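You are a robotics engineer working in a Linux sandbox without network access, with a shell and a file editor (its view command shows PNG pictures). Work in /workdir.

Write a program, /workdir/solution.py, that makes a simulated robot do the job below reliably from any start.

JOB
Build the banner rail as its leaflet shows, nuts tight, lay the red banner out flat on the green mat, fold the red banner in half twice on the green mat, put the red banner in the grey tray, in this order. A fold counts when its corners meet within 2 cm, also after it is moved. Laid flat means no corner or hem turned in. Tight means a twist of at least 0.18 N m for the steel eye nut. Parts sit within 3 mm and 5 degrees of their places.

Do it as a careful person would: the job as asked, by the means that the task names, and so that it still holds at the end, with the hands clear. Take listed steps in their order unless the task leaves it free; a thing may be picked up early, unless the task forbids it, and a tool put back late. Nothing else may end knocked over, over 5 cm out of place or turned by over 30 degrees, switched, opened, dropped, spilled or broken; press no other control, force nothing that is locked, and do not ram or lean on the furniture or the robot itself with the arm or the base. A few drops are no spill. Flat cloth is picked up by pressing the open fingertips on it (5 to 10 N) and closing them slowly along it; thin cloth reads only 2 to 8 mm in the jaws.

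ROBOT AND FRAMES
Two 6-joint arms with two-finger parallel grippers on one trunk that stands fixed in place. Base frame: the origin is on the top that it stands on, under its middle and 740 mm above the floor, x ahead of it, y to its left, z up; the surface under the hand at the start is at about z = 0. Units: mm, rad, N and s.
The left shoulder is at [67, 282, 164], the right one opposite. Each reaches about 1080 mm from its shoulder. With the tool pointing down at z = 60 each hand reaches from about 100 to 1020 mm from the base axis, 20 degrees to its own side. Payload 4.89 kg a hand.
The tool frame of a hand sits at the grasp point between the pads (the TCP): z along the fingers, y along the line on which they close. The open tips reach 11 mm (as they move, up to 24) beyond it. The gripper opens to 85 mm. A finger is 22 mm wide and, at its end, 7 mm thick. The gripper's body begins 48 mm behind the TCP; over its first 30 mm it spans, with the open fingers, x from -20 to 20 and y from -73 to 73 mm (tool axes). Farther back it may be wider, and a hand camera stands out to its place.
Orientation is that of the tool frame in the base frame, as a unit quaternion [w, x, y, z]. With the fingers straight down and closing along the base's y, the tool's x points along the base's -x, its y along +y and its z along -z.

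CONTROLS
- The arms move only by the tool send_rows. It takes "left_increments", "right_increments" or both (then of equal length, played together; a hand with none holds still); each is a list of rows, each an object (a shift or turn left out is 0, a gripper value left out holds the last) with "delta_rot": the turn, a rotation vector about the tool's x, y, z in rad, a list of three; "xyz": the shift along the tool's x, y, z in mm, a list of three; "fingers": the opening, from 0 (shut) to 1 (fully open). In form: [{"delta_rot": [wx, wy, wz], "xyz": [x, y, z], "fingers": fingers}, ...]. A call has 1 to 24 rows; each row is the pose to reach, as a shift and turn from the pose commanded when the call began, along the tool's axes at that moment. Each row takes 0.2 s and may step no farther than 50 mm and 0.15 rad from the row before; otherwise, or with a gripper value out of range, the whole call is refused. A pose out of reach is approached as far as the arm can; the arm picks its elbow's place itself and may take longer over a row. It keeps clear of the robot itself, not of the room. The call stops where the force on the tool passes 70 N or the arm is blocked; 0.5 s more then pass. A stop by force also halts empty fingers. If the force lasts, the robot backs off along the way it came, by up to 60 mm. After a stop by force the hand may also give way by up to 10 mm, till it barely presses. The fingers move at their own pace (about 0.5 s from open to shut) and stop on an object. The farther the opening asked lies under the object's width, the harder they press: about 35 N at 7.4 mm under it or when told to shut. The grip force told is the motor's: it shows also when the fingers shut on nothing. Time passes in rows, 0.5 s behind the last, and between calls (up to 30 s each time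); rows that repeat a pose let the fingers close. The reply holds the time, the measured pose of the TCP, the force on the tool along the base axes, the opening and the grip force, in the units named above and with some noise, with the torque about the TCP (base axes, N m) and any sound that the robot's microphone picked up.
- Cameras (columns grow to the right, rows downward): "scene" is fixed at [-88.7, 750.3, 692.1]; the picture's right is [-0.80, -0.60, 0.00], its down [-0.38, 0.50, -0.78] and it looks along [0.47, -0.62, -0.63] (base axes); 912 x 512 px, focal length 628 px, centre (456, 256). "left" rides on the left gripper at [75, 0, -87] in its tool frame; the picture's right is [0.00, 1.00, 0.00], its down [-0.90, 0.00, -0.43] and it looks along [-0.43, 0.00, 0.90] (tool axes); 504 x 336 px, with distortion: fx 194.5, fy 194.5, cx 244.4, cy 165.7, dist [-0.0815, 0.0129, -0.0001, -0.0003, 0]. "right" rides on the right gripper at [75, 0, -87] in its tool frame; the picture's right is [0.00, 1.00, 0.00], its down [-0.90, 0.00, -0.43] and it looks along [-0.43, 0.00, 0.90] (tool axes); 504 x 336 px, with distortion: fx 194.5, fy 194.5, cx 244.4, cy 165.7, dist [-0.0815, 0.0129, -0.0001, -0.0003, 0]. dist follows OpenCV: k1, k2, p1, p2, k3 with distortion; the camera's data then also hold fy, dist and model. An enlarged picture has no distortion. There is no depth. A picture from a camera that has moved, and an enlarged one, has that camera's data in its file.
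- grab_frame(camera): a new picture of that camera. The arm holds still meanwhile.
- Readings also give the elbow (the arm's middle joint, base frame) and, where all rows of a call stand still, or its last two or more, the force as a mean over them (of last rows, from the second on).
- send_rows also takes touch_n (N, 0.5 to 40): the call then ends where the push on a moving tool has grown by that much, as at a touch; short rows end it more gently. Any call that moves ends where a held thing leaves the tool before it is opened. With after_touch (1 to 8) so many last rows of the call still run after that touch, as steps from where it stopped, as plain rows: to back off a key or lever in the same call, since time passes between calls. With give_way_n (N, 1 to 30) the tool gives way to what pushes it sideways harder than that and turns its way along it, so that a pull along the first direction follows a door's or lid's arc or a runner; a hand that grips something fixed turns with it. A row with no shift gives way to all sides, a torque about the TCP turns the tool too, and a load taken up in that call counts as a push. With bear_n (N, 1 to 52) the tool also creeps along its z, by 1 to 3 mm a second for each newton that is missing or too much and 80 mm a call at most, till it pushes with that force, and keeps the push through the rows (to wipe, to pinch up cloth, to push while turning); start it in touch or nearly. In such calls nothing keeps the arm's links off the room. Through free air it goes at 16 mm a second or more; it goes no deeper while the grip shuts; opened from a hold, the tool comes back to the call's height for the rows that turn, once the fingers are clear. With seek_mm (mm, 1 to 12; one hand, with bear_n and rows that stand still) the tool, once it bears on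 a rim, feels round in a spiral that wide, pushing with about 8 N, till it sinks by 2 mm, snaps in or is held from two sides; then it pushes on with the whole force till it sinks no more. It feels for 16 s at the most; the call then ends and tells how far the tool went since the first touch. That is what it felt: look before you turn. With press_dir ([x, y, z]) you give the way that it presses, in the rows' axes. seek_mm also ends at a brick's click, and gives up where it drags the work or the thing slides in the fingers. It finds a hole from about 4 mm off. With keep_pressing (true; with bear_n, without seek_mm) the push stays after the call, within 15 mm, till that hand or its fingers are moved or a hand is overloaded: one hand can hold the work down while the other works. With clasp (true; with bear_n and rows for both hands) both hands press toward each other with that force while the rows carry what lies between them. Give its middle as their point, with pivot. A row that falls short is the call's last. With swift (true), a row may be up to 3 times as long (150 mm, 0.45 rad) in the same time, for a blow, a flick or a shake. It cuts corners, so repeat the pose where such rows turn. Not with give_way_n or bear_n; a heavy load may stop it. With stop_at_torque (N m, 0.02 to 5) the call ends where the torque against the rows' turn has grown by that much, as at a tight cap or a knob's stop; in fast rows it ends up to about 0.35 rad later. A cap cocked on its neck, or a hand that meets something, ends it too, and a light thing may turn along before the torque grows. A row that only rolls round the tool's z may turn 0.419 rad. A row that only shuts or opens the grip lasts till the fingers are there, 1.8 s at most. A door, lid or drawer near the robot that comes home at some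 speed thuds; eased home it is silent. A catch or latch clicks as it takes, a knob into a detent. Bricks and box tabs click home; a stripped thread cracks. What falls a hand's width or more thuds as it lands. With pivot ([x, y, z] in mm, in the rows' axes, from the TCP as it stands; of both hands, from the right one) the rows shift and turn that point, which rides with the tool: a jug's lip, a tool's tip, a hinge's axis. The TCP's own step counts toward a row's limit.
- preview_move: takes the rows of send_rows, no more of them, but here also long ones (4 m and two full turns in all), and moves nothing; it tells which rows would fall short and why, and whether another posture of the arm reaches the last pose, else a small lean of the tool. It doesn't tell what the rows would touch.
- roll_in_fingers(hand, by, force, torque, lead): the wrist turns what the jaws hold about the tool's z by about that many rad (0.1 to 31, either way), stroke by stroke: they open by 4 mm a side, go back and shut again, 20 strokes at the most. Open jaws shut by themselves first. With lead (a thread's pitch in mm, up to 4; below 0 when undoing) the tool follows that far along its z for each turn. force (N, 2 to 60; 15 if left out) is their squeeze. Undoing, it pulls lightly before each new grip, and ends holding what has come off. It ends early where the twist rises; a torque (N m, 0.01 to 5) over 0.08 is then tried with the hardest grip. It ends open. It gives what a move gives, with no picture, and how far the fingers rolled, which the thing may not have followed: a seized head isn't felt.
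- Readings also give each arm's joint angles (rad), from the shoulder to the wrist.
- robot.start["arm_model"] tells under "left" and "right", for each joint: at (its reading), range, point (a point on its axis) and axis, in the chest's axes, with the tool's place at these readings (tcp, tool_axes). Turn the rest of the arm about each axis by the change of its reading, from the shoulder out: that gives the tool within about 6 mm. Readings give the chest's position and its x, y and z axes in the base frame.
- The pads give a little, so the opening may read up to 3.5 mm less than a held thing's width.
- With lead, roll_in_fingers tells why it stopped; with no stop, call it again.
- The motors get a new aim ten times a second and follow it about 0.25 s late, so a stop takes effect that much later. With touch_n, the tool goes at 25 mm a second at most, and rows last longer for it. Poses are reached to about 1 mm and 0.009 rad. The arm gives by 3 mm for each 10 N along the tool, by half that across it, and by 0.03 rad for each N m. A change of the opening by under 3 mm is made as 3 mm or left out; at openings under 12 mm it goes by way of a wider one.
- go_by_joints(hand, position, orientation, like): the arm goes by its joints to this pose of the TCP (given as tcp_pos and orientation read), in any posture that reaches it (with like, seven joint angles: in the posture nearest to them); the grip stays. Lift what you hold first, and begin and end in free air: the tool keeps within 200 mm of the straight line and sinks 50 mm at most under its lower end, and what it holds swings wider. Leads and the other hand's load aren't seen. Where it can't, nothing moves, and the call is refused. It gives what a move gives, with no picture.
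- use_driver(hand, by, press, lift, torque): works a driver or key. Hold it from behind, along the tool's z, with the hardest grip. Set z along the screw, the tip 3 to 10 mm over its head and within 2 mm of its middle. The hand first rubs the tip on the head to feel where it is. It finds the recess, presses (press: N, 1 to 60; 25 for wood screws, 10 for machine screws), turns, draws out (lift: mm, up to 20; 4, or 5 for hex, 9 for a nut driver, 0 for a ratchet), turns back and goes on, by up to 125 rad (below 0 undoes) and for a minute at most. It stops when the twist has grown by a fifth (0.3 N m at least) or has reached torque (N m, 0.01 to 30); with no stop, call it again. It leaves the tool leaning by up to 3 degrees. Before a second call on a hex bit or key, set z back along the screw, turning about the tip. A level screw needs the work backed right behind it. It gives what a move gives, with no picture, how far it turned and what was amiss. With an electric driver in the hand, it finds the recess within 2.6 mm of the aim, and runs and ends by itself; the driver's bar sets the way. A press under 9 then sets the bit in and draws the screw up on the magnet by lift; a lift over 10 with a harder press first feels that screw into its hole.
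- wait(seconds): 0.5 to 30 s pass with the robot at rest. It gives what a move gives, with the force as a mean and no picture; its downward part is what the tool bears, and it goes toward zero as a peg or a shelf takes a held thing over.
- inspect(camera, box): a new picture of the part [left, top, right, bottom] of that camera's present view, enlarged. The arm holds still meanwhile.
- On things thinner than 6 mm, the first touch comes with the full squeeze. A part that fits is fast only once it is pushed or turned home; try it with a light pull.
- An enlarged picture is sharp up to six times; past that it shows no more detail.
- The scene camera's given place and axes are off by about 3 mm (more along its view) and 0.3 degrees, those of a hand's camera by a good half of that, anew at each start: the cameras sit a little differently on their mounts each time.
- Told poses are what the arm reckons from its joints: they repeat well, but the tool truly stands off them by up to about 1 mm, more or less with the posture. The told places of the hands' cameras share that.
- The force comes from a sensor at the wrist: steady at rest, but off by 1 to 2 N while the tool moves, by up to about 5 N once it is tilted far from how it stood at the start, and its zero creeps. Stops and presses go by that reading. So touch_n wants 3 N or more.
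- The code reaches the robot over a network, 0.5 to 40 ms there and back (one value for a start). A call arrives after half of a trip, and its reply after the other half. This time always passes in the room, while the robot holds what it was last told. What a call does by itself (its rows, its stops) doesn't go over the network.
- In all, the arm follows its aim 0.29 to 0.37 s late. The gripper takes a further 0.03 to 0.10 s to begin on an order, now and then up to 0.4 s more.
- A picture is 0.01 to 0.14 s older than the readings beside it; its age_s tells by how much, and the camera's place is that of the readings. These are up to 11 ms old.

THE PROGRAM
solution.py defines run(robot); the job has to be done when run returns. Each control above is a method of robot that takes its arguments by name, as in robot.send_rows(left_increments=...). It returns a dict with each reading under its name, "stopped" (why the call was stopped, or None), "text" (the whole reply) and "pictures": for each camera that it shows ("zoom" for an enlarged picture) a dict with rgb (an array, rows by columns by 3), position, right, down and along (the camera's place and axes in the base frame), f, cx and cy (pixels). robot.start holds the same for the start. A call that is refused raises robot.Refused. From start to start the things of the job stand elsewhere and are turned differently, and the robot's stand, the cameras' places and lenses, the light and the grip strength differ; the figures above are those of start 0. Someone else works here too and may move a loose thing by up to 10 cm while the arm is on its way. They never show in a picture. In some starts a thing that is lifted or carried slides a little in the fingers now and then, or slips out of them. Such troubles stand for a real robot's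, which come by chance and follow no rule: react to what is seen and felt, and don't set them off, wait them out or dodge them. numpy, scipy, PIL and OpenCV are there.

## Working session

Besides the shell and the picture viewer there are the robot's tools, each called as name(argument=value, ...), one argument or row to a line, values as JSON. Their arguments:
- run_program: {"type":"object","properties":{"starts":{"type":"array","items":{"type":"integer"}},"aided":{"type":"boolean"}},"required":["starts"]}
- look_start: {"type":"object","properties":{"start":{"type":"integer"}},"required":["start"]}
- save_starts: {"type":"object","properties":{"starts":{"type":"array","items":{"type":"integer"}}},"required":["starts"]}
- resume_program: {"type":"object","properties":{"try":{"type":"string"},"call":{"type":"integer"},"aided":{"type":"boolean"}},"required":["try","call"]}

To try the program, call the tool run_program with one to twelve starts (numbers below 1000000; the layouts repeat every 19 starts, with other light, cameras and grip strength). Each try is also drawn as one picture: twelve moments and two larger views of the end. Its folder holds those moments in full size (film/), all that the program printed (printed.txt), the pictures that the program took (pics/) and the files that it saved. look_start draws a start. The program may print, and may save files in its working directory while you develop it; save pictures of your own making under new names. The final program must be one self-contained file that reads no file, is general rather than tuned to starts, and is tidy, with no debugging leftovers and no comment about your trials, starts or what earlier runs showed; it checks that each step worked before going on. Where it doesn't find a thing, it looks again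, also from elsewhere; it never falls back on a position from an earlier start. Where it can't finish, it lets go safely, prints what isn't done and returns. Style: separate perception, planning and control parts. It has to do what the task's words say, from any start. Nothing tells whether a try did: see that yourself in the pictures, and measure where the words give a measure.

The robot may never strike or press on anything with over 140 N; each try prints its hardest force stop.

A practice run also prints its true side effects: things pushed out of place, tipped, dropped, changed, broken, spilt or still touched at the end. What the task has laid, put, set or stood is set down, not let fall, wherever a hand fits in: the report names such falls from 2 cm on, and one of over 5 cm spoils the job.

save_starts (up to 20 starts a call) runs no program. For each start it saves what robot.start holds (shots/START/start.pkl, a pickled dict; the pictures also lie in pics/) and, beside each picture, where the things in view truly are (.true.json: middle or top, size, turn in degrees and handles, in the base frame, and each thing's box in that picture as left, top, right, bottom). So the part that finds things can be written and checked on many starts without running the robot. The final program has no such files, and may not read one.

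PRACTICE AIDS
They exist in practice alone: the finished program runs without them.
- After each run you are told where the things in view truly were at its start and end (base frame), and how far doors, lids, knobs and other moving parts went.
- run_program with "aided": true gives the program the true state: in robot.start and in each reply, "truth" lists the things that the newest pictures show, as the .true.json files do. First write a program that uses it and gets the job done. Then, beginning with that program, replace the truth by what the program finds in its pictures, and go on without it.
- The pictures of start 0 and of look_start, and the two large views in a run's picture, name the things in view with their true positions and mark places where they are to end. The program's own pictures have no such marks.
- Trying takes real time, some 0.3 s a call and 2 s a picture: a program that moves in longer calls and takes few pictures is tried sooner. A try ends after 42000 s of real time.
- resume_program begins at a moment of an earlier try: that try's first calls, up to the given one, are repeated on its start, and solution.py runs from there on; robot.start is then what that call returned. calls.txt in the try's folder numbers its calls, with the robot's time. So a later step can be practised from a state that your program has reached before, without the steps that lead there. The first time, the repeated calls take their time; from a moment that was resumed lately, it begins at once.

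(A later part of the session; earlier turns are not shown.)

```bash
cd /workdir && cat src/30_banner.py
```

```text
# ======================================================================================
# Perception: the banner
# ======================================================================================

BANNER_SIZE, BANNER_TOP = vec(434, 275), 4.5
OUTLINE_STEP = 2.0
EAR_GAP, RAISED_GAP = 8.5, 10.0
BORDER_INSET, PRINT_WARMTH = 17.0, 0.6
# Stretches of the outline (from, to, allowed miss) in which a straight edge is sought beside a tip.
EDGE_FITS = ((8, 80, 2.6), (26, 90, 2.2), (8, 80, 4.0), (8, 54, 2.2), (6, 34, 2.0))
BLUNT_FITS = ((26, 90, 2.6), (44, 108, 2.6))

# An edge that leaves a tip: its direction, its normal into the cloth, how far it runs straight,
# and whether the border printed on the banner's front runs beside it.
Leg = namedtuple("Leg", "along normal length bordered")
# A place where the outline juts out. If it has two straight legs, xy is where they meet and gap how far
# the cloth stays from there. The first leg lies clockwise of the second; front tells which face is up.
Tip = namedtuple("Tip", "xy angle inward legs gap front")


def redness(rgb):
    logs = np.log(rgb.astype(np.float32) + 4)
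    return logs[..., 0] - logs[..., 1]


def fit_line(points):
    """A point on the best line, its direction from the first point to the last, and the worst miss."""
    middle = points.mean(0)
    along = np.linalg.svd(points - middle, full_matrices=False)[2][0]
    along = along * np.sign(along @ (points[-1] - points[0]))
    return middle, along, float(np.abs((points - middle) @ across(along)).max())


def meet(a, u, b, v):
    return a + u * ((b - a) @ across(v)) / (u @ across(v))


class Cloth:
    """The banner seen from above: its mask in a plan and its outline, counterclockwise."""

    def __init__(self, plan, mask):
        self.plan, self.mask, self.redness = plan, mask, redness(plan.rgb)
        green = plan.seen & (plan.colours()[0] < -0.4)
        self.front_redness = (np.median(self.redness[green]) if green.sum() > 100 else -0.4) + 1.41
        self.area, self.centre = mask.sum() * plan.pitch ** 2, plan.xy[mask].mean(0)
        self.cut_off = bool((morph(mask, cv2.MORPH_DILATE, 2) & ~np.pad(plan.seen[1:-1, 1:-1], 1)).any())
        self.depths = (ndimage.distance_transform_edt(mask) - ndimage.distance_transform_edt(~mask)) * plan.pitch
        ring = max(cv2.findContours(mask.astype(np.uint8), cv2.RETR_EXTERNAL, cv2.CHAIN_APPROX_NONE)[0], key=len)
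        ring = ndimage.gaussian_filter1d(plan.point(ring[::-1, 0]), 1.0, axis=0, mode="wrap")
        lengths = np.r_[0, np.cumsum(np.linalg.norm(np.diff(ring, axis=0), axis=1))]
        marks = np.arange(0, lengths[-1], OUTLINE_STEP)
        self.outline = np.stack([np.interp(marks, lengths, ring[:, k]) for k in (0, 1)], 1)

    def depth(self, points):
        """How far the points lie within the outline; below 0 outside."""
        return self.sample(self.depths, np.atleast_2d(points))

    def stretch(self, index, start, end):
        """The outline from start to end millimetres on from a point of it."""
        steps = np.arange(start, end + np.sign(end - start), np.sign(end - start) * OUTLINE_STEP) / OUTLINE_STEP
        return self.outline[(index + steps.astype(int)) % len(self.outline)]

    def sample(self, image, points):
        return ndimage.map_coordinates(image, np.moveaxis(self.plan.pixel(points), -1, 0)[::-1], order=1, mode="nearest")

    def straight_run(self, index, way, fits):
        """A point on the straight edge that leaves a point of the outline, its direction and its length."""
        for start, end, slack in fits:
            point, along, miss = fit_line(self.stretch(index, way * start, way * end))
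            if miss < slack:
                return point, along, end
        return point, along, 0

    def leg(self, xy, along, normal, length):
        steps = np.arange(26, np.clip(length, 34, 64), 3.0)[:, None, None]
        insets = (BORDER_INSET + np.arange(-5, 6, 1.0))[None, :, None]
        paleness = -self.sample(self.redness, xy + along * steps + normal * insets)
        beside = -self.sample(self.redness, xy + along * steps[:, 0] + normal * 7)
        return Leg(along, normal, length, bool(np.mean(paleness.max(1) - beside > 0.3) > 0.7))

    def tip_at(self, index):
        xy, gap = self.outline[index], 0.0
        close, beyond = ([self.straight_run(index, way, fits) for way in (1, -1)] for fits in (EDGE_FITS, BLUNT_FITS))
        for runs, skew, farthest in ((close, 0.3, 32), ((close[0], beyond[1]), 0.25, 45), ((beyond[0], close[1]), 0.25, 45),
                                     (close, 0.6, 32)):
            (a, u, length_u), (b, v, length_v) = runs
            angle = (heading(v) - heading(u)) % (2 * math.pi)
            if min(length_u, length_v) > 0 and abs(angle - math.pi / 2) < skew and norm(meet(a, u, b, v) - xy) < farthest:
                xy = meet(a, u, b, v)
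                gap = self.distance_to(xy)
                break
        near = self.mask & (np.linalg.norm(self.plan.xy - xy, axis=-1) < 60 + gap)
        legs = (self.leg(xy, u, across(u), length_u), self.leg(xy, v, -across(v), length_v))
        front = np.percentile(self.redness[near & (self.depths > 1)], 65) > self.front_redness
        return Tip(xy, angle, unit(self.plan.xy[near].mean(0) - xy), legs, gap, bool(front))

    def tip_near(self, corner):
        return self.tip_at(np.linalg.norm(self.outline - corner - 20 * unit(corner - self.centre), axis=1).argmin())

    def tips(self):
        back, ahead = (np.roll(self.outline, shift, 0) - self.outline for shift in (13, -13))
        angles = (np.arctan2(back[:, 1], back[:, 0]) - np.arctan2(ahead[:, 1], ahead[:, 0])) % (2 * math.pi)
        sharpest = (angles == ndimage.minimum_filter1d(angles, 33, mode="wrap")) & (angles < 2.6)
        tips = []
        for tip in sorted(map(self.tip_at, np.flatnonzero(sharpest)), key=cornerness, reverse=True):
            if all(norm(tip.xy - better.xy) > 15 for better in tips):
                tips.append(tip)
        return tips

    def distance_to(self, xy):
        return float(np.linalg.norm(self.outline - xy, axis=1).min())

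    def handedness(self, tip):
        """1 if a long hem seems to leave a tip as its second leg, -1 if as its first, else 0."""
        steps = np.arange(50, 470, 10.0)
        first, second = (10 * np.cumprod(self.depth(tip.xy + 12 * leg.normal + steps[:, None] * leg.along) > -0.06 * steps).sum()
                         for leg in tip.legs)
        return int(np.sign(second - first)) if max(first, second) > 280 else 0


def cornerness(tip):
    """How surely a tip is one of the banner's own corners, lying open: above 2 it can be trusted."""
    shorter, longer = sorted(leg.length for leg in tip.legs)
    borders = sum(leg.bordered for leg in tip.legs)
    score = 1.0 + min(shorter, 60) / 40 - (longer < 54) - tip.gap / 25 - max(0.0, abs(tip.angle - math.pi / 2) - 0.12) / 0.2
    return max(score, -1.0) + ((-2.0, -1.0, 2.0)[borders] if tip.front or borders else 0.0)


def find_cloth(view, ground, centre, half, pitch=1.5, z=BANNER_TOP):
    """The banner within half of centre, or None. On the ground (mat or tray) its pale print is told from what is bare."""
    plan = Plan(view, centre, half, z, pitch)
    red = plan.seen & (plan.colours()[0] > 0.3)
    warm, near = warmth(cv2.GaussianBlur(plan.rgb, (0, 0), 0.7)), morph(red, cv2.MORPH_DILATE, 30 / pitch)
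    within = plan.seen & (ground.outside(plan.xy) < -4)
    bare = warm[within & ~morph(red, cv2.MORPH_DILATE, 8 / pitch)]
    pale = within & near & (warm > (np.percentile(bare, 30) + PRINT_WARMTH) / 2) if bare.size else red
    mask = morph(red, cv2.MORPH_CLOSE, 4 / pitch) | pale
    mask = largest(ndimage.binary_fill_holes(morph(mask, cv2.MORPH_OPEN, 1)))
    return Cloth(plan, mask) if mask.sum() * pitch ** 2 > 600 else None


class Sheet:
    """Four straight edges fitted to a cloth: corners far left, near left, near right and far right.

    Side k ends at corner k. A corner's gap is the cloth missing there, a side's dent how much it wavers.
    """

    def __init__(self, cloth, mat):
        box = box_round(cloth.plan, cloth.mask)
        frame = Box(box.xy, mat.angle + wrap(box.angle - mat.angle, math.pi / 2), (0, 0))
        local, self.cloth, self.dents, lines = frame.local(cloth.outline), cloth, [], []
        half = np.ptp(local, axis=0) / 2
        for axis, sign in ((1, -1), (0, 1), (1, 1), (0, -1)):
            along, out = local[:, 1 - axis], sign * local[:, axis]
            edge = (out > 0.3 * half[axis]) & (np.abs(along) < max(half[1 - axis] - 32, 0.5 * half[1 - axis]))
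            points = cloth.outline[edge if edge.sum() > 5 else out > 0].astype(np.float32)
            dx, dy, x, y = cv2.fitLine(points, cv2.DIST_HUBER, 2.0, 0.01, 0.01).ravel()
            lines.append((vec(x, y), vec(dx, dy)))
            self.dents.append(float(np.ptp((points - (x, y)) @ vec(-dy, dx))))
        self.corners = np.array([meet(*lines[k], *lines[(k + 1) % 4]) for k in range(4)])
        self.tips = [cloth.tip_near(corner) for corner in self.corners]
        self.gaps = [min(cloth.distance_to(corner), tip.gap or math.inf) for corner, tip in zip(self.corners, self.tips)]
        self.front = bool(np.percentile(cloth.redness[cloth.mask], 65) > cloth.front_redness)
        self.sides = np.linalg.norm(np.roll(self.corners, 1, 0) - self.corners, axis=1)
        self.skew = abs(norm(self.corners[0] - self.corners[2]) - norm(self.corners[1] - self.corners[3]))

    def matches(self, size, slack, gap, dent):
        """Whether it is a rectangle of this size (far side first), within these limits."""
        return (np.abs(self.sides - np.tile(size, 2)).max() < slack and self.skew < 2 * slack
                and max(self.gaps) < gap and max(self.dents) < dent)

    def lies_on(self, box, margin=4.0):
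        return box.outside(self.corners).max() < margin

    def is_open(self):
        return self.matches(BANNER_SIZE, 42, 48, 38)

    def is_flat(self):
        return self.matches(BANNER_SIZE, 9, EAR_GAP, 9.5)

    def has_even_hems(self):
        """Whether the right side is as long, as straight and as sharp at its corners as a single short hem."""
        return abs(self.sides[3] - BANNER_SIZE[1]) < 13 and max(self.gaps[2:]) < 12 and self.dents[3] < 14

    def is_quartered(self):
        return self.matches(BANNER_SIZE / 2 + (2, 0), 22, 16, 36)

    def is_neat_packet(self):
        """Whether it is quartered, with straight hems and a sharp corner where they meet; its folds may bulge."""
        return self.matches(BANNER_SIZE / 2 + (2, 0), 36, 16, 16) and self.dents[0] < 7.5 and self.gaps[0] < 9.5


# ======================================================================================
# Perception: the tray
# ======================================================================================

TRAY_SIZE, TRAY_RIM, TRAY_FLOOR = vec(322, 222), 36.0, 4.0


def beside(mat):
    """Where the search for the tray begins."""
    return Box(mat.point(-430), mat.angle - math.pi / 2, TRAY_SIZE)


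def find_tray(view, guess, half):
    """The tray within half of a guessed one, or None; what the picture leaves open stays as guessed."""
    plan = Plan(view, guess.xy, half + 220, TRAY_RIM, 4.0)
    hues, grey, light = plan.colours()
    plain = np.abs(hues) < 0.25
    known = view.shows(view.project(np.dstack([plan.xy, np.full(hues.shape, TRAY_RIM)])), past_fingers=True)
    darkest = max(-0.15, np.percentile(np.where(plain & known, light, -1.0)[known], 90) - 0.75) if known.any() else 0.0
    tray = plain & (grey > np.where(light > 0.4, 0.35, 0.6)) & (light > darkest)
    ground = (hues < -0.4) | (plain & (grey < 0.35) & (light > -0.6))
    evidence = (known * (1.0 * tray - ground)).astype(np.float32)
    cut = np.ceil(np.ones(2) * half / plan.pitch).astype(int)
    best = (-math.inf,)
    for turned in np.arange(-0.7, 0.71, 0.035):
        box = Box(guess.xy, guess.angle + turned, TRAY_SIZE)
        edges = [at_height(box.point(*(TRAY_SIZE / 2 - inset) * (i, j)), z)
                 for i in (-1, 1) for j in (-1, 1) for inset, z in ((0, TRAY_RIM), (6, 0.0))]
        pattern = cv2.fillConvexPoly(np.zeros(hues.shape, np.float32), cv2.convexHull(plan.cast(edges)), 1)
        scores = cv2.matchTemplate(evidence, pattern[cut[1]:-cut[1], cut[0]:-cut[0]], cv2.TM_CCORR)
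        shifts = (np.stack(np.meshgrid(*map(np.arange, scores.shape[::-1])), -1) - cut) * plan.pitch
        scores = scores - 1.5 * np.linalg.norm(shifts, axis=-1) - 150 * abs(turned)
        best = max(best, (scores.max(), turned, *((peak(scores) - cut) * plan.pitch)))
    found = Box(guess.xy + best[2:], guess.angle + best[1], TRAY_SIZE)
    within = evidence[found.outside(plan.xy) < 0]
    return found if (within > 0).sum() > 0.2 * within.size and (within < 0).sum() < 0.06 * within.size else None
```

```bash
cd /workdir && sed -n 283,315p src/70_cloth.py; cat dev/ts.py; cat dev/build.sh; cat dev/v6.py; cat dev/v4.py | head -120
```

```text
        if pinch is None:
            raise Failed("the banner lies out of reach")
        self.pinch([pinch], cloth, 14)
        raise Mishap("the banner lay beyond the right hand's reach")

    def draw_out(self, pinch, middle):
        """Lifts the banner until it hangs free, and draws it along the mat as it comes down."""
        mat = self.scene.mat
        change, top = pinch.turn_to_partner(mat), on_mat(mat, 0, 220)
        stages = [{"right": aloft("right", at_height(xy, height), pinch.yaw - change * share)}
                  for xy, height, share in ((middle, 200, 2 / 3), ((middle + top) / 2, 400, 1 / 3), (top, 490, 0))]
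        self.fingers.carry(stages[:2] + [{**stages[2], "rows": 5}, {"rows": 3}], step=60, swing=0.3)
        self.fingers.carry([{"right": aloft("right", at_height(on_mat(mat, 0, left), height), pinch.yaw)}
                            for left, height in ((195, 470), (-30, 270), (-240, 75))], step=45)

    def let_go_of(self, pinch):
        self.arms.follow([{"right": aloft("right", at_height(self.fingers.tips("right"), 18), pinch.yaw)},
                          {"right": (None, None, 44), "rows": 2}], step=30)

    def look_from_left(self, middle, half):
        mat = self.scene.mat
        self.arms.travel({"left": (at_height(on_mat(mat, -25, 120), 310), tool(ahead_of(mat)))}, 200, opening=44)
        if not self.fingers.holds("right"):
            raise Mishap("the banner slipped out of the right hand")
        return find_cloth(self.eyes.area("left", middle, half), mat, middle, half)

    def take_opposite_corner(self):
        """Pinches the trailing end with the left hand."""
        held = self.fingers.tips("right")
        for attempt in range(3):
            cloth = self.look_from_left(on_mat(self.scene.mat, 0, 110), vec(170, 230))
            tips = [tip for tip in (cloth.tips() if cloth else []) if norm(tip.xy - held[:2]) > 270]
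            if not tips:
exec(open('/workdir/dev/lib.py').read())
import re
def spread_of(sheet,index):
    cloth,corner=sheet.cloth,sheet.corners[index]
    hems=np.array([unit(sheet.corners[k]-corner) for k in (index-1,index-3)])
    out=-unit(hems.sum(0))
    near=(cloth.depths>6)&(np.linalg.norm(cloth.plan.xy-corner,axis=-1)<90)
    border=cloth.plan.xy[near&(cloth.redness<np.percentile(cloth.redness[near],60)-0.4)]
    if len(border)<30: return None,None
    top=border[np.argsort(-border@out)[:3]].mean(0)-INS*hems.sum(0)
    ring=(cloth.outline-top)@hems.T
    ring=ring[np.abs(ring).max(1)<40]
    juts=[-ring[(ring[:,1-k]>8)&(ring[:,1-k]<28),k].min() for k in (0,1)]
    global HEMS,JUTS; HEMS,JUTS=hems,np.array(juts)
    return norm(np.maximum(juts,0)),top
INS=16
res=[]
for run in sys.argv[1:]:
  for R in sorted(glob.glob('/workdir/runs/%s_start*'%run)):
    L=open(R+'/log.txt').read().split('\n'); ml=[l for l in L if l.startswith('mat [box')]
    if not ml: continue
    m=re.match(r'mat \[box \(([-\d.]+),([-\d.]+)\) ([-\d.]+)',ml[0]); mat=Box(vec(float(m[1]),float(m[2])),math.radians(float(m[3])),MAT_SIZE); seen=set()
    for i,l in enumerate(L):
        tr='C tray' in l
        if tr or ('STEP survey' in l and '/S' in l and 0.2<float(l.split()[4].split('/')[0])<0.3):
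            name=[x for x in L[:i] if '  pic ' in x][-1].split()[-1]
            if name in seen or (tr and 'tray' in seen): continue
            if tr: seen.add('tray')
            seen.add(name)
            d=load(R+'/'+name+'.pkl'); T=np.array(tru(d,'red banner')[0]['own_corners']); v=view_of(d)
            S=max(norm(a-b) for a in T for b in T); S2=max(norm((a-b)[:2]) for a in T for b in T)
            if tr:
                t=tru(d,'grey tray')
                if not t: continue
                t=t[0]; g=Box(vec(*t.get('top',t.get('centre'))[:2]),math.radians(t['yaw']+90),TRAY_SIZE)
                c=find_cloth(v,Box(g.xy,g.angle,TRAY_SIZE-24),g.xy,200,z=TRAY_FLOOR+5); k=0
            else: g=mat; c=find_cloth(v,mat,mat.xy,SURVEY_HALF); k=2
            if c is None: continue
            s=Sheet(c,g)
            if norm(s.corners[k]-T[:,:2].mean(0))>40: continue
            e,top=spread_of(s,k)
            if e is None: print(R[-12:],'tray' if tr else 'mat ','S%.0f'%S,'no border'); continue
            j=np.argmin(np.linalg.norm(T[:,:2]-top,axis=1))
            print(R[-12:],'tray' if tr else 'mat ','S%.0f S2 %.0f est %.0f'%(S,S2,e),'top err',((top-T[j,:2])@HEMS.T).round(0),'juts',JUTS.round(0),'true',(-((T[:,:2]-T[j,:2])@HEMS.T).min(0)).round(0),'z',T[:,2]); res.append((tr,S,e))
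res=np.array(res)
for t in (0,1):
    r=res[res[:,0]==t]; print(t,len(r),np.mean(r[:,2]-r[:,1]),np.std(r[:,2]-r[:,1]))
#!/bin/sh
cd /workdir; extra=""; for n in "$@"; do extra="$extra dev/$n.py"; done
cat src/*.py dev/hooks.py $extra > solution.py && python -c "import ast;ast.parse(open('solution.py').read())"
import os
def start_no():
    try: return int(os.getcwd().rsplit('start',1)[-1])
    except ValueError: return 0
LIMIT[0]=330
def variants(robot):
    k=start_no()%3
    SLANTS[:]=[[30,20,0],[30,20,25],[30,20,-25]][k]
    log('   = VAR%d'%k)
after(Folder,'find_near_corner',lambda a,r:log('   = near',f1(r),'drift',f1(r-a[1].near_corner())))
after(Stower,'clamp',lambda a,r:(log('   = WID%.1f'%a[0].arms.width('right')),shot(a[0].arms,'clamped',('right',))))
after(Stower,'raise_fold',lambda a,r:shot(a[0].arms,'arch',('right',)))
before(Packet,'clamping',lambda a:shot(TRUTH['arms'],'under',('right',)))
before(Stower,'stow',lambda a:TRUTH.__setitem__('arms',a[0].arms))
after(BannerJob,'is_stowed',lambda a,r:log('   = STOWED%d'%r))
before(Fingers,'find_raised_corner',lambda a:TRUTH.__setitem__('ears',[]))
after(Cloth,'tip_near',lambda a,r:TRUTH.get('ears',[]).append(r.gap))
after(Fingers,'find_raised_corner',lambda a,r:(log('   = raised',r,f1(TRUTH['ears'])),r is not None and log('   = EAR')))
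```

```bash
cd /workdir && cat src/50_arms.py src/80_run.py; cat dev/mk.sh; ls dev; cat dev/f2.py dev/f4.py
```

```text
# ======================================================================================
# Control: the two arms
# ======================================================================================

class Arms:
    """Moves the hands to poses in the base frame and keeps the newest readings."""

    ROWS = 24
    GIVE = 0.4  # mm for each newton along the tool

    def __init__(self, robot):
        self.robot = robot
        self.state = robot.start
        self.leaflet = None
        self.aim = {hand: (self.position(hand), self.axes(hand)) for hand in HANDS}

    def call(self, control, **arguments):
        try:
            reply = getattr(self.robot, control)(**arguments)
        except self.robot.Refused as refusal:
            raise Mishap(f"the robot refused {control}: {refusal}") from refusal
        if "left_tcp_pos" in reply:
            self.state = reply
        return reply

    def position(self, hand):
        return np.array(self.state[hand + "_tcp_pos"], float)

    def axes(self, hand):
        w, x, y, z = self.state[hand + "_orientation"]
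        return Rotation.from_quat([x, y, z, w]).as_matrix()

    def width(self, hand):
        return float(self.state[hand + "_width"])

    def force(self, hand):
        return np.array(self.state.get(hand + "_mean force", self.state[hand + "_ft_force"]), float)

    def twist(self, hand):
        return float(self.state[hand + "_ft_torque"][2])

    def joints(self, hand):
        return np.array(self.state[hand + "_joint angles"], float)

    def rows(self, hand, poses):
        """The rows for poses (position, axes, opening or None), counted from the commanded pose."""
        p0, r0 = self.aim[hand]
        return [{"xyz": (r0.T @ (p - p0)).tolist(), "delta_rot": rotvec_of(r0.T @ r).tolist(),
                 **({} if opening is None else {"fingers": float(np.clip(opening / 85.0, 0, 1))})}
                for p, r, opening in poses]

    def note_aim(self, hand, asked, stopped, pressing):
        """Keeps track of the commanded pose, which stops and presses move away from the pose asked."""
        (p, r), force = (self.position(hand), self.axes(hand)), self.force(hand)
        if stopped or norm(p - asked[0]) > 2.5 + self.GIVE * norm(force) + 100 * pressing:
            asked = (p, r)
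        if pressing:
            self.aim[hand] = (asked[0] + r[:, 2] * ((p - self.GIVE * force - asked[0]) @ r[:, 2]), asked[1])
        else:
            trust = 0.25 * (norm(force) < 2.5)
            self.aim[hand] = (asked[0] + trust * (p - asked[0]), asked[1] @ turn(trust * rotvec_of(asked[1].T @ r)))

    def play(self, tracks, **options):
        """Runs equally long lists of (position, axes, opening or None), one pose a row."""
        for first in range(0, len(next(iter(tracks.values()))), self.ROWS):
            parts = {hand: poses[first:first + self.ROWS] for hand, poses in tracks.items()}
            reply = self.call("send_rows", **{hand + "_increments": self.rows(hand, poses)
                                              for hand, poses in parts.items()}, **options)
            for hand, poses in parts.items():
                self.note_aim(hand, poses[-1], reply["stopped"], "bear_n" in options)
            if reply["stopped"] or any(norm(self.aim[hand][0] - poses[-1][0]) > 2 for hand, poses in parts.items()):
                break
        return reply

    def follow(self, stages, step=48.0, swing=0.145, **options):
        """Passes through stages, each {hand: (position, axes, opening)}; None keeps a value."""
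        hands = [hand for hand in HANDS if any(hand in stage for stage in stages)]
        now = dict(self.aim)
        tracks = {hand: [] for hand in hands}
        for stage in stages:
            legs = {}
            for hand in hands:
                p0, r0 = now[hand]
                p, r, opening = (tuple(stage.get(hand, ())) + (None,) * 3)[:3]
                now[hand] = (p0 if p is None else np.asarray(p, float), r0 if r is None else r)
                legs[hand] = (p0, r0, now[hand][0] - p0, rotvec_of(r0.T @ now[hand][1]), opening)
            pace = stage.get("step", step)
            count = max([stage.get("rows", 1)] + [
                math.ceil(max(norm(leg[2]) / pace, norm(leg[3]) / swing) - 1e-6) for leg in legs.values()])
            for hand, (p0, r0, shift, rotation, opening) in legs.items():
                tracks[hand] += [(p0 + shift * k / count, r0 @ turn(rotation * k / count), opening)
                                 for k in range(1, count + 1)]
        if max([step] + [stage.get("step", 0) for stage in stages]) > 50 or swing > 0.15:
            options["swift"] = True
        return self.play(tracks, **options)

    def move(self, hand, position=None, axes=None, opening=None, **options):
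        return self.follow([{hand: (position, axes, opening)}], **options)

    def shift(self, hand, offset, opening=None, **options):
        return self.move(hand, self.aim[hand][0] + offset, None, opening, **options)

    def roll(self, hand, angle, pace, **options):
        """Turns a hand about its own axis, by pace a row."""
        (p, r), count = self.aim[hand], max(2, math.ceil(abs(angle) / pace))
        return self.play({hand: [(p, r @ turn(UP * angle * k / count), None) for k in range(1, count + 1)]}, **options)

    def route(self, hand, goal, clearance):
        return plan_route(hand, self.aim[hand], goal, clearance, self.leaflet)

    def travel(self, goals, clearance=140.0, step=90.0, swing=0.3, opening=None):
        """Takes hands to {hand: (position, axes)} in arcs, no lower than clearance on the way."""
        routes = {hand: self.route(hand, goal, clearance) for hand, goal in goals.items()}
        costs = {hand: np.cumsum([0.0] + [
            max(norm(b[0] - a[0]) / step, norm(rotvec_of(a[1].T @ b[1])) / swing, 1e-4)
            for a, b in zip(route, route[1:])]) for hand, route in routes.items()}
        count = math.ceil(max(cost[-1] for cost in costs.values()) + 0.8)
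        shares = np.cumsum([0.6] + [1.0] * (count - 2) + [0.6])[:count]
        tracks = {}
        for hand, route in routes.items():
            marks = np.interp(shares / shares[-1] * costs[hand][-1], costs[hand], np.arange(len(route)))
            tracks[hand] = []
            for mark in marks:
                k = min(int(mark), len(route) - 2)
                (p0, r0), (p1, r1), part = route[k], route[k + 1], mark - k
                tracks[hand].append((p0 + (p1 - p0) * part, r0 @ turn(rotvec_of(r0.T @ r1) * part), opening))
        stopped = self.play(tracks, **({"swift": True} if step > 48 or swing > 0.145 else {}))["stopped"]
        if stopped:
            raise Mishap(f"a move was cut short: {stopped}")
        if 6 < max(norm(self.position(hand) - goal[0]) for hand, goal in goals.items()) < 40:
            self.follow([goals])
        for hand, goal in goals.items():
            self.expect_at(hand, goal[0])

    def expect_at(self, hand, position, tolerance=10.0):
        if norm(self.position(hand) - position) > tolerance:
            raise Mishap(f"the {hand} hand did not get where it was sent")

    def can_follow(self, hand, poses):
        rows = self.rows(hand, [(p, r, None) for p, r in poses])
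        return self.call("preview_move", **{hand + "_increments": rows})["text"].startswith("every row")


# ======================================================================================
# The job
# ======================================================================================

def let_go_safely(bench, banner):
    """Sets down whatever is held and lifts the hands clear."""
    try:
        if bench.held:
            bench.recover()
        elif bench.scene.mat:
            banner.fingers.recover()
    except (Mishap, Failed) as trouble:
        print("the hands are not clear:", trouble)


def run(robot):
    arms, scene = Arms(robot), Scene()
    eyes = Eyes(arms)
    bench, banner = Bench(arms, eyes, scene), BannerJob(arms, eyes, scene)
    undone = "the rail, and laying out, folding and putting away the banner"
    try:
        bench.overview()
        RailBuilder(arms, eyes, scene, bench).build()
        undone = "the banner is not folded in the tray"
        banner.do()
    except (Mishap, Failed) as trouble:
        let_go_safely(bench, banner)
        print(f"not done: {undone} ({trouble})")
    else:
        print("done: the rail is built and the banner lies folded in the tray")
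#!/bin/sh
cd /workdir; for m in "372 -100" "372 -150" "322 -150" "372 -50"; do echo "== $m"; python dev/mock.py $m $1; grep -E "= [A-Z]{3}|WARN|Error|PRINT|DONE|Failed|Mishap|File" /tmp/mock/log.txt | head -40 | cut -c1-150 | sed 's/STEP survey area//; s/   = //' | tr '\n' '|'; echo; done
an1.py
an10.py
an11.py
an12.py
an13.py
an14.py
an15.py
an16.py
an2.py
an3.py
an4.py
an5.py
an6.py
an7.py
an8.py
an9.py
base0.py
bg.sh
build.sh
c1.py
c2.py
c3.py
c4.py
c5.py
cl.py
cu.py
devlib.py
e2.py
e3.py
e4.py
e5.py
e6.py
e7.py
e8.py
e9.py
f1.py
f2.py
f2a.py
f3.py
f4.py
fe.py
fv.py
g1.py
g2.py
g3.py
g4.py
g5.py
g6.py
g7.py
g8.py
g8_047.py
g8_048.py
g8_049.py
g8_050.py
g8_052.py
g8_053.py
g8_054.py
g8_hem.py
g8_spine2.py
g9.py
glib.py
gm.sh
hooks.py
hp.py
last.sh
lib.py
mk.sh
mock.py
p1.py
p2.py
p3.py
pk.py
pv.py
r1.py
r2.py
rp.py
rq.py
s1.py
sc.py
sheet.py
sim.py
sp.py
sq.py
st.py
sv.py
sv2.py
t1.py
t2.py
t3.py
t4.py
t5.py
t6.py
t7.py
t8.py
t9.py
tc1.py
tm.py
tq.py
tr.py
ts.py
tt1.py
tt2.py
tz.py
u0.py
u1.py
u2.py
u3.py
ulib.py
v1.py
v2.py
v3.py
v4.py
v5.py
v6.py
w1.py

def print(*a, file=None):
    if file is None: log('   PRINT', *a)
    else: file.write(' '.join(map(str, a)) + '\n')
def banner():
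    for t in TRUTH.get('now', []):
        if t['name']=='red banner': return t
def corners(): return np.array(banner()['own_corners'],float)
def spread():
    t=banner()
    if not t: return -1
    c=corners(); return max(norm(a-b) for a in c for b in c)
def pairs():
    t=banner()
    if not t: return -1
    c=corners(); d=lambda i,j:norm(c[i]-c[j])
    return min(max(d(0,1),d(2,3)),max(d(0,3),d(1,2)))
def logc(tag):
    t=banner()
    if t: log('   C',tag,*[f1(c).replace('.0','') for c in t['own_corners']],'open',t['lies_open'],'top',t['top_z'])
def after(owner,name,fn):
    f0=getattr(owner,name)
    def _w(*a,**k):
        r=f0(*a,**k); fn(a,r); return r
    setattr(owner,name,_w)
def before(owner,name,fn):
    f0=getattr(owner,name)
    def _w(*a,**k):
        fn(a); return f0(*a,**k)
    setattr(owner,name,_w)
def showp(p): return '[%s %s in%.0f yaw%.2f]'%(p.hand[0],f1(p.spot),math.degrees(heading(p.inward)),p.yaw)
def _survey(a,r):
    logc('survey'); t=banner(); tag=''
    if t: tag='/S%.0f'%spread() if spread()<80 else '/P%.0f'%pairs() if pairs()<70 else '/o%.2f'%t['lies_open'] if isinstance(t['lies_open'],float) else ''
    log('   = STEP survey area %.2f%s'%(r.area/BANNER_SIZE.prod(),tag))
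after(Fingers,'survey',_survey)
after(Sheet,'__init__',lambda a,r:log('   = sheet sides',f1(a[0].sides),'gaps',f1(a[0].gaps),'dents',f1(a[0].dents),'skew %.0f'%a[0].skew,*map(f1,a[0].corners)))
before(Fingers,'pinch',lambda a:log('   = pinch',*map(showp,a[1])))
after(Fingers,'pinch',lambda a,r:logc('pinched %s'%r))
before(Fingers,'unpinch',lambda a:logc('laid'))
before(Fingers,'draw_off',lambda a:logc('laid'))
before(Fingers,'back_off',lambda a:logc('laid'))
after(Folder,'find_flap',lambda a,r:log('   = flap',f1(r.origin),'half %.1f'%r.half,f1(r.places['left']),'P%.0f'%pairs()))
before(Fingers,'slide',lambda a:log('   = slide',*['%s%s+%s'%(s.hand[0],f1(s.spot),f1(s.shift)) for s in a[1]]))
after(Spreader,'smooth',lambda a,r:r and log('   = '+a[0].tried[-1][:3].upper()))
after(Spreader,'tauten',lambda a,r:logc('taut %.0f'%r))
after(Spreader,'take_first_corner',lambda a,r:log('   = COR'))
after(Spreader,'take_opposite_corner',lambda a,r:log('   = OPP' if r else '   = NOOPP'))
after(Spreader,'take_next_corner',lambda a,r:log('   = NXT%.0f'%math.degrees(a[1].slant) if r else '   = NONXT'))
after(Spreader,'by_hem',lambda a,r:r and log('   = HEM%+d'%a[0].held_side))
after(Spreader,'look_from_left',lambda a,r:(logc('look'),r and log('   = tips',*['%s k%.1f d%.0f'%(f1(t.xy),cornerness(t),norm(at_height(t.xy,4)-a[0].fingers.tips('right'))) for t in r.tips()])))
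before(Folder,'first_fold',lambda a:log('   = FLAT'))
before(Folder,'second_fold',lambda a:log('   = FOLD2'))
before(Stower,'stow',lambda a:log('   = STOW'))
after(Stower,'survey',lambda a,r:(logc('tray'),log('   = END/S%.0f'%spread())))
VERB=[0]
_c1=Arms.call
def _call2(self,control,**k):
    r=_c1(self,control,**k)
    if VERB[0] and control=='send_rows': logc('v')
    return r
_call2.__name__='_call'
Arms.call=_call2
for o,n in ((Folder,'first_fold'),(Folder,'second_fold'),(Stower,'stow')):
    before(o,n,lambda a:VERB.__setitem__(0,1))
before(Fingers,'look_over',lambda a:VERB.__setitem__(0,0)); after(Stower,'find_tray',lambda a,r:VERB.__setitem__(0,1))
def shot(arms,tag,cams=('scene','left','right')):
    for cam in cams:
        r=arms.robot.grab_frame(camera=cam); cv2.imwrite('x_%03d_%s_%s.png'%(CALLN[0],tag,cam),np.asarray(r['pictures'][cam]['rgb'])[...,::-1])
def variants(robot): pass
def go(robot):
    arms=Arms(robot); eyes=Eyes(arms); scene=Scene(); variants(robot)
    arms.travel({'left':(vec(400,400,330),tool(0)),'right':OVERVIEW},330)
    view=eyes.whole('right'); scene.mat=mat=find_mat([view]); scene.leaflet=arms.leaflet=find_leaflet(view,mat)
    scene.tray=find_tray(view,beside(mat),vec(260,200)); log('mat',show(mat),'tray',show(scene.tray))
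    scene.rail=Box(on_mat(mat,0,335),0,RAIL_SIZE)
    BannerJob(arms,eyes,scene).do(); log('DONE')
LIMIT[0]=215
run=guarded(go)
# full job with logs (after f2)
trace(None,'fit_part','find_bar','find_mat','find_leaflet','calibrate_mount')
trace(Bench,'choose_grasp','lower')
trace(RailBuilder,'fit_strip','fit_spacer','fit_nut','look_at_stud','measure_strip')
def _rail_done(a,r):
    sc=a[0].scene; log('mat',show(sc.mat),'tray',show(sc.tray)); log('   = RAIL'); LIMIT[0]=a[0].arms.state['time_s']+CLOTH_TIME[0]
CLOTH_TIME=[300]
after(RailBuilder,'build',_rail_done)
def go(robot):
    variants(robot); REAL_RUN(robot); log('DONE')
LIMIT[0]=620
run=guarded(go)
```

```bash
cd /workdir && sed -n 268,286p src/70_cloth.py; cat dev/hooks.py; cat dev/sc.py; cat dev/sp.py; cat dev/mock.py | head -150
```

```text
    def take_first_corner(self, cloth):
        """Returns the right hand's pinch and the face that it holds."""
        options = corner_pinches(cloth, self.scene, self.bunch)[:2]
        if self.misses >= len(options):
            options += filter(lambda option: option[0], [(heap_pinch("right", cloth, self.scene), None)])
        if not options:
            return self.fetch_back(cloth)
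        pinch, front = options[self.misses % len(options)]
        self.pinch([pinch], cloth, 14)
        return pinch, front

    def fetch_back(self, cloth):
        """Has the left hand take a banner that lies beyond the right one's reach; it is then laid on the mat."""
        pinch = heap_pinch("left", cloth, self.scene)
        if pinch is None:
            raise Failed("the banner lies out of reach")
        self.pinch([pinch], cloth, 14)
        raise Mishap("the banner lay beyond the right hand's reach")

import pickle, time, sys, traceback
REAL_RUN = run
T0 = time.time(); PICN = [0]; TRUTH = {}
def log(*a):
    with open('log.txt', 'a') as f: print(*a, file=f)
def _who(skip=()):
    f = sys._getframe(2); names = []
    while f and len(names) < 2:
        n = f.f_code.co_name
        if n not in ('call', 'roll', 'play', 'follow', 'move', 'shift', 'travel', 'enlarge', 'spot', 'area', 'whole', 'reach', '<lambda>', '<listcomp>', '<genexpr>', '<dictcomp>', '_call', '_call2', '_w') : names.append(n)
        f = f.f_back
    return '<'.join(names)
def f1(v): return '(' + ','.join('%.1f' % x for x in v) + ')'
LIMIT = [520]
_call0 = Arms.call; CALLN = [0]
def _call(self, control, **k):
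    CALLN[0] += 1
    if self.state['time_s'] > LIMIT[0]: raise SystemError('dev time limit')
    try: r = _call0(self, control, **k)
    except Exception as e:
        log(CALLN[0], 'REFUSED', _who(), control, str(e)[:200]); raise
    tr = r.get('truth') or []
    tr = tr['things'] if isinstance(tr, dict) else tr
    TRUTH['now'] = tr
    if control in ('grab_frame', 'inspect'):
        pic = dict(r['pictures']['zoom' if control == 'inspect' else k['camera']]); PICN[0] += 1
        pic['png'] = cv2.imencode('.png', np.asarray(pic.pop('rgb')))[1]
        name = '%03d_%s' % (PICN[0], _who().split('<')[0])
        pickle.dump({'pic': pic, 'truth': tr, 'hand': k['camera'], 'mount': TRUTH.get('mount', {}).get(k['camera']), 'state': {a: b for a, b in self.state.items() if a not in ('pictures', 'truth', 'text', 'arm_model')}}, open(name + '.pkl', 'wb'))
        log(CALLN[0], '  pic', name)
    elif control == 'preview_move':
        if not r['text'].startswith('every'): log(CALLN[0], '  no', _who(), r['text'][:110].replace('\n', ' '))
    else:
        hs = [h for h in HANDS if h + '_increments' in k or k.get('hand') == h] or HANDS
        opt = ' '.join('%s=%.2g' % (a, b) for a, b in k.items() if isinstance(b, (int, float)) and a != 'swift')
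        for key in r:
            if 'sound' in key and r[key]: log('   SOUND', r[key])
        s = (r['stopped'] or ''); s = s.split('): ')[-1][:45] if s else ''
        log(CALLN[0], r['time_s'], _who(), opt, *['%s%s F%s T%.2f j%.2f w%.1f' % (h[0], f1(r[h + '_tcp_pos']), f1(r.get(h + '_mean force', r[h + '_ft_force'])), r[h + '_ft_torque'][2], r[h + '_joint angles'][-1], r[h + '_width']) for h in hs], ('STOP ' + s) if s else '')
    return r
Arms.call = _call
_eyes0 = Eyes.__init__
def _eyes(self, arms):
    _eyes0(self, arms); TRUTH['mount'] = self.mount
Eyes.__init__ = _eyes
def show(x):
    if isinstance(x, Sighting): return '[%s %s %.0f s%.2f]' % (x.kind, f1(x.xy), math.degrees(x.angle), x.score)
    if isinstance(x, Box): return '[box %s %.1f %s]' % (f1(x.xy), math.degrees(x.angle), f1(x.size))
    if isinstance(x, Grasp): return '[grasp %s %s o%.0f yaw%.2f lean%.2f>%.2f]' % (x.part.kind, x.hand, x.hold.offset, x.yaw, x.lean, x.towards)
    if isinstance(x, np.ndarray): return f1(x.ravel()[:12])
    if isinstance(x, (list, tuple)): return '(' + ' '.join(show(y) for y in x) + ')'
    if isinstance(x, float): return '%.2f' % x
    return str(x)[:150]
def trace(owner, *names):
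    for name in names:
        def make(fn, name):
            def _w(*a, **k):
                r = fn(*a, **k); log('   =', name, show(r)); return r
            return _w
        if owner is None: globals()[name] = make(globals()[name], name)
        else: setattr(owner, name, make(getattr(owner, name), name))
def truths(*keys):
    log('   truth', *['%s%s/%s/%s' % (t['name'].split()[-1], f1(t.get('centre', t.get('top'))), t.get('yaw'), t.get('tilt')) for t in TRUTH.get('now', []) if any(k in t['name'] for k in keys)])
def guarded(go):
    def run(robot):
        try: go(robot)
        except Exception: log(traceback.format_exc())
        log('real', time.time() - T0)
    return run

def print(*a, file=None):
    if file is None: log('   PRINT', *a)
    else: file.write(' '.join(map(str, a)) + '\n')
import sys,glob,re
for R in sorted(glob.glob('/workdir/runs/%s_start*'%sys.argv[1]),key=lambda r:int(r.split('start')[1])):
    try: L=open(R+'/log.txt').read().splitlines()
    except Exception: continue
    out=[];t='0';n='0'
    for l in L:
        m=re.match(r'(\d+) ([\d.]+) ',l)
        if m: n,t=m.groups()
        if l.startswith('   = STEP survey'): out.append('#%s@%s:%s'%(n,t.split('.')[0],l.split()[-1]))
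        elif re.match(r'   = [A-Z]{3}',l): out.append(l[5:])
        elif 'PRINT' in l: out.append('{%s:%s}'%(n,l.split('PRINT ')[1].replace('trying again: ','').replace('the ','')[:32]))
        elif 'STOP' in l and 'touch' not in l: out.append('STOP'+n)
        elif l.startswith(('DONE','real')): out.append(l[:9])
        elif re.match(r'[\w.]*(Error|Failed|Mishap|Refused)\b',l): out.append('!!'+n+' '+l[:110])
    print(R.split('start')[1],' '.join(out))
import re,glob,sys,numpy as np
def C(l): return np.array([[float(x) for x in m.split(',')] for m in re.findall(r'\(([-\d.,]+)\)',l)[:4]])
def order(c):
    return c
def S(c): return max(np.linalg.norm(a-b) for a in c for b in c)
for run in sys.argv[1:]:
  for f in sorted(glob.glob('/workdir/runs/%s_start*/log.txt'%run)):
    L=open(f).read().split('\n'); flat=None; last=None; mat=None
    for i,l in enumerate(L):
        if 'C survey' in l: last=C(l)
        if l.strip()=='= FLAT': flat=last
        if l.strip()=='= STOW': mat=last
        if 'C tray' in l and flat is not None:
            # own corner index for the sheet's corners 0 far-left,1 near-left,2 near-right,3 far-right
            m=flat[:,:2].mean(0); idx=[int(np.argmax((flat[:,:2]-m)@d)) for d in ((1,1),(-1,1),(-1,-1),(1,-1))]
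            t=C(l)[idx]; a=mat[idx]
            sh=[x for x in L[i:i+4] if '= sheet' in x]
            fmt=lambda c:' '.join('%d:(%3.0f,%3.0f,%2.0f)'%(k,*(c[k,:2]-c[:,:2].mean(0)),c[k,2]) for k in (1,2,3,0))
            print(f.split('/')[-2].replace('start',''),'z0 %2.0f'%flat[:,2].max(),'mat S%2.0f'%S(a),fmt(a),'| tray S%2.0f'%S(t),fmt(t))
"""Kinematic stand-in: catches typos, reach and hand-distance problems. usage: mock.py MX MY"""
import sys,os,pickle,numpy as np,cv2,math
from scipy.spatial.transform import Rotation as Ro
os.makedirs('/tmp/mock',exist_ok=True); os.chdir('/tmp/mock'); os.system('rm -f /tmp/mock/*')
G={}; exec(compile(open('/workdir/solution.py').read(),'sol','exec'),G)
M=np.array([float(sys.argv[1]),float(sys.argv[2])])
def rect(x0,x1,y0,y1): return [(x1,y1),(x0,y1),(x0,y0),(x1,y0)]
def eared(x0,x1,y0,y1,k,e):
    r=rect(x0,x1,y0,y1); c,p,n=map(np.array,(r[k],r[k-1],r[(k+1)%4])); u=lambda v:v/np.linalg.norm(v)
    return r[:k]+[tuple(c+u(p-c)*e),tuple(c+u(n-c)*e)]+r[k+1:]
SL=-20
EAR=int(os.environ.get('EAR',0))
STATES=[[(130,0),(130,70),(-40,130),(-60,60),(-150,0),(-30,-30),(-10,40)],[(0,215),(-60,155),(-30,-230),(30,-230),(60,155)],
 [(125,255),(-104,111),(-35,0),(-104,-110),(125,-253)],eared(-120,155,-175,259,EAR,int(os.environ.get("ES",25))),rect(-110,140,-175,259),rect(-130,145,-175,259),rect(-137+SL,138+SL,-172-M[1],45-M[1]),rect(-137+SL,SL,-172-M[1],38-M[1]),
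 [tuple(np.array(p)+(424,-590)-M) for p in rect(-105,110,-68,69)]]
class Rob:
    Refused=ValueError
    def __init__(s):
        s.start=pickle.load(open('/workdir/shots/0/start.pkl','rb')); s.t=0; s.k=int(sys.argv[3]) if len(sys.argv)>3 else 0; s.lift=False
        s.P={h:np.array(s.start[h+'_tcp_pos']) for h in('left','right')}; s.R={h:np.diag([-1.,1,-1]) for h in s.P}; s.W={h:85. for h in s.P}; s.n=0
    def reply(s,**k):
        r={'time_s':round(s.t,1),'stopped':None,'text':'every row','truth':[{'name':'grey tray','top':[424.0,-590.0,4.0],'yaw':-95.0}]}
        if os.environ.get('TRU'):
            q=np.array(STATES[s.k][:4],float)+M
            if s.k==6: q=q[[3,2,2,3]]
            if s.k==7: q=q[[3,3,3,3]]-np.array([[0,0],[3,0],[8,0],[20,0]])
            if s.k==8: q=q[[0,0,0,0]]-np.array([[0,0],[0,3],[0,8],[0,20]])
            r['truth'].append({'name':'red banner','own_corners':np.c_[q,np.full(4,4.)].tolist(),'lies_open':0.5,'top_z':5})
        for h in s.P:
            x,y,z,w=Ro.from_matrix(s.R[h]).as_quat()
            r.update({h+'_tcp_pos':list(s.P[h]),h+'_orientation':[w,x,y,z],h+'_ft_force':[0,0,0],h+'_ft_torque':[0,0,0],h+'_width':s.W[h],h+'_joint angles':[0]*7})
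        r.update(k); return r
    def send_rows(s,left_increments=None,right_increments=None,**o):
        s.n+=1; rows={h:r for h,r in(('left',left_increments),('right',right_increments)) if r}; P0=dict(s.P); R0=dict(s.R); warn={}
        for i in range(len(next(iter(rows.values())))):
            for h in rows:
                r=rows[h][i]; p=P0[h]+R0[h]@np.array(r['xyz']); R=R0[h]@Ro.from_rotvec(r['delta_rot']).as_matrix(); m=3 if o.get('swift') else 1
                a=Ro.from_matrix(s.R[h].T@R).as_rotvec()
                if np.linalg.norm(p-s.P[h])>50*m+.01 or (np.linalg.norm(a)>.15*m+1e-6 and np.abs(a[:2]).max()>1e-4): raise ValueError('step too long')
                s.P[h],s.R[h]=p,R
                if 'fingers' in r:
                    w=max(r['fingers']*85,3.4 if 'bear_n' in o or s.W[h]==3.4 or (s.k==6 and p[2]<60) else 0)
                    if s.W[h]==3.4 and w>3.4 and (h=='right' or s.k==1): s.k=min(s.k+1,len(STATES)-1)
                    if s.k==0 and s.W['right']==3.4 and p[2]>400: s.k=1
                    s.W[h]=w
                g=G['reach_margin'](h,p,R)
                if g<0: warn[h+' reach']=min(warn.get(h+' reach',0),round(g))
                g=G['wrist_roll'](h,p,R)
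                if abs(g)>3: warn[h+' roll']=round(g,2)
            pts={h:s.P[h]+np.vstack([G['HAND_CORNERS'],[[0,0,24],[0,0,-180],[0,0,-242]]])@s.R[h].T for h in s.P}
            d=np.linalg.norm(pts['left'][:,None]-pts['right'][None],axis=2).min()
            if d<float(os.environ.get('NEAR',110)): warn['near']=min(warn.get('near',(999,)),(round(d),i,[int(v) for v in np.r_[s.P['left'],s.P['right']]]))
            s.t+=.2
        if 'bear_n' in o:
            for h in rows: s.P[h]=s.P[h]+s.R[h][:,2]*(3+24*-s.R[h][2,2]-s.P[h][2])/s.R[h][2,2]
        if o.get('bear_n')==8 and np.abs(list(rows.values())[0][-1]['xyz']).max()>1: s.slides=getattr(s,'slides',0)+len(rows); s.k+=s.slides%2==0
        if warn: G['log']('   WARN',warn)
        s.t+=.5; return s.reply()
    def preview_move(s,**k): return {'text':'every row'}
    def wait(s,seconds): s.t+=seconds; return s.reply()
    def pic(s,cam,box=None):
        if cam=='scene': cam='right'
        R=s.R[cam]; ax=R@np.array([[0,1,0],[-.903,0,-.43],[-.43,0,.903]]).T; eye=s.P[cam]+R@np.array([75,0,-87.]); f,cx,cy=194.5,244.4,165.7
        if box:
            z=min(504/(box[2]-box[0]),336/(box[3]-box[1])); f*=z; cx=(cx-(box[0]+box[2])/2)*z+252; cy=(cy-(box[1]+box[3])/2)*z+168
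        tex=np.full((1600,1200,3),(150,118,96),np.uint8); T=lambda q:np.round(np.array(q)+(200,900)).astype(np.int32)
        cv2.fillPoly(tex,[T(M+rect(-170,170,-280,280))],(50,125,95))
        c,sn=math.cos(-.09),math.sin(-.09); rot=np.array([[c,sn],[-sn,c]])
        cv2.fillPoly(tex,[T(np.array(rect(-161,161,-111,111))@rot+(424,-590))],(170,172,178))
        cv2.fillPoly(tex,[T(M+STATES[s.k])],(150,90,110))
        u,v=np.meshgrid(np.arange(504)+.5,np.arange(336)+.5); d=np.stack([(u-cx)/f,(v-cy)/f,u*0+1],-1)@ax.T
        q=(eye+d*((4-eye[2])/np.minimum(d[...,2:],-1e-3))).astype(np.float32)
        rgb=cv2.remap(tex,q[...,0]+200,q[...,1]+900,1,borderMode=cv2.BORDER_REPLICATE)
        q=((eye+d*((36-eye[2])/np.minimum(d[...,2:],-1e-3)))[...,:2]-(424,-590))@rot.T
        rgb[(np.abs(q)<(161,111)).all(-1)&(np.abs(rgb.astype(int)-(150,90,110)).sum(-1)>20)]=(170,172,178)
        return dict(rgb=rgb,position=eye,right=ax[:,0],down=ax[:,1],along=ax[:,2],f=f,cx=cx,cy=cy)
    def grab_frame(s,camera): return s.reply(pictures={camera:s.pic(camera)})
    def inspect(s,camera,box): return s.reply(pictures={'zoom':s.pic(camera,box)})
G['LIMIT'][0]=900
G['run'](Rob())
```

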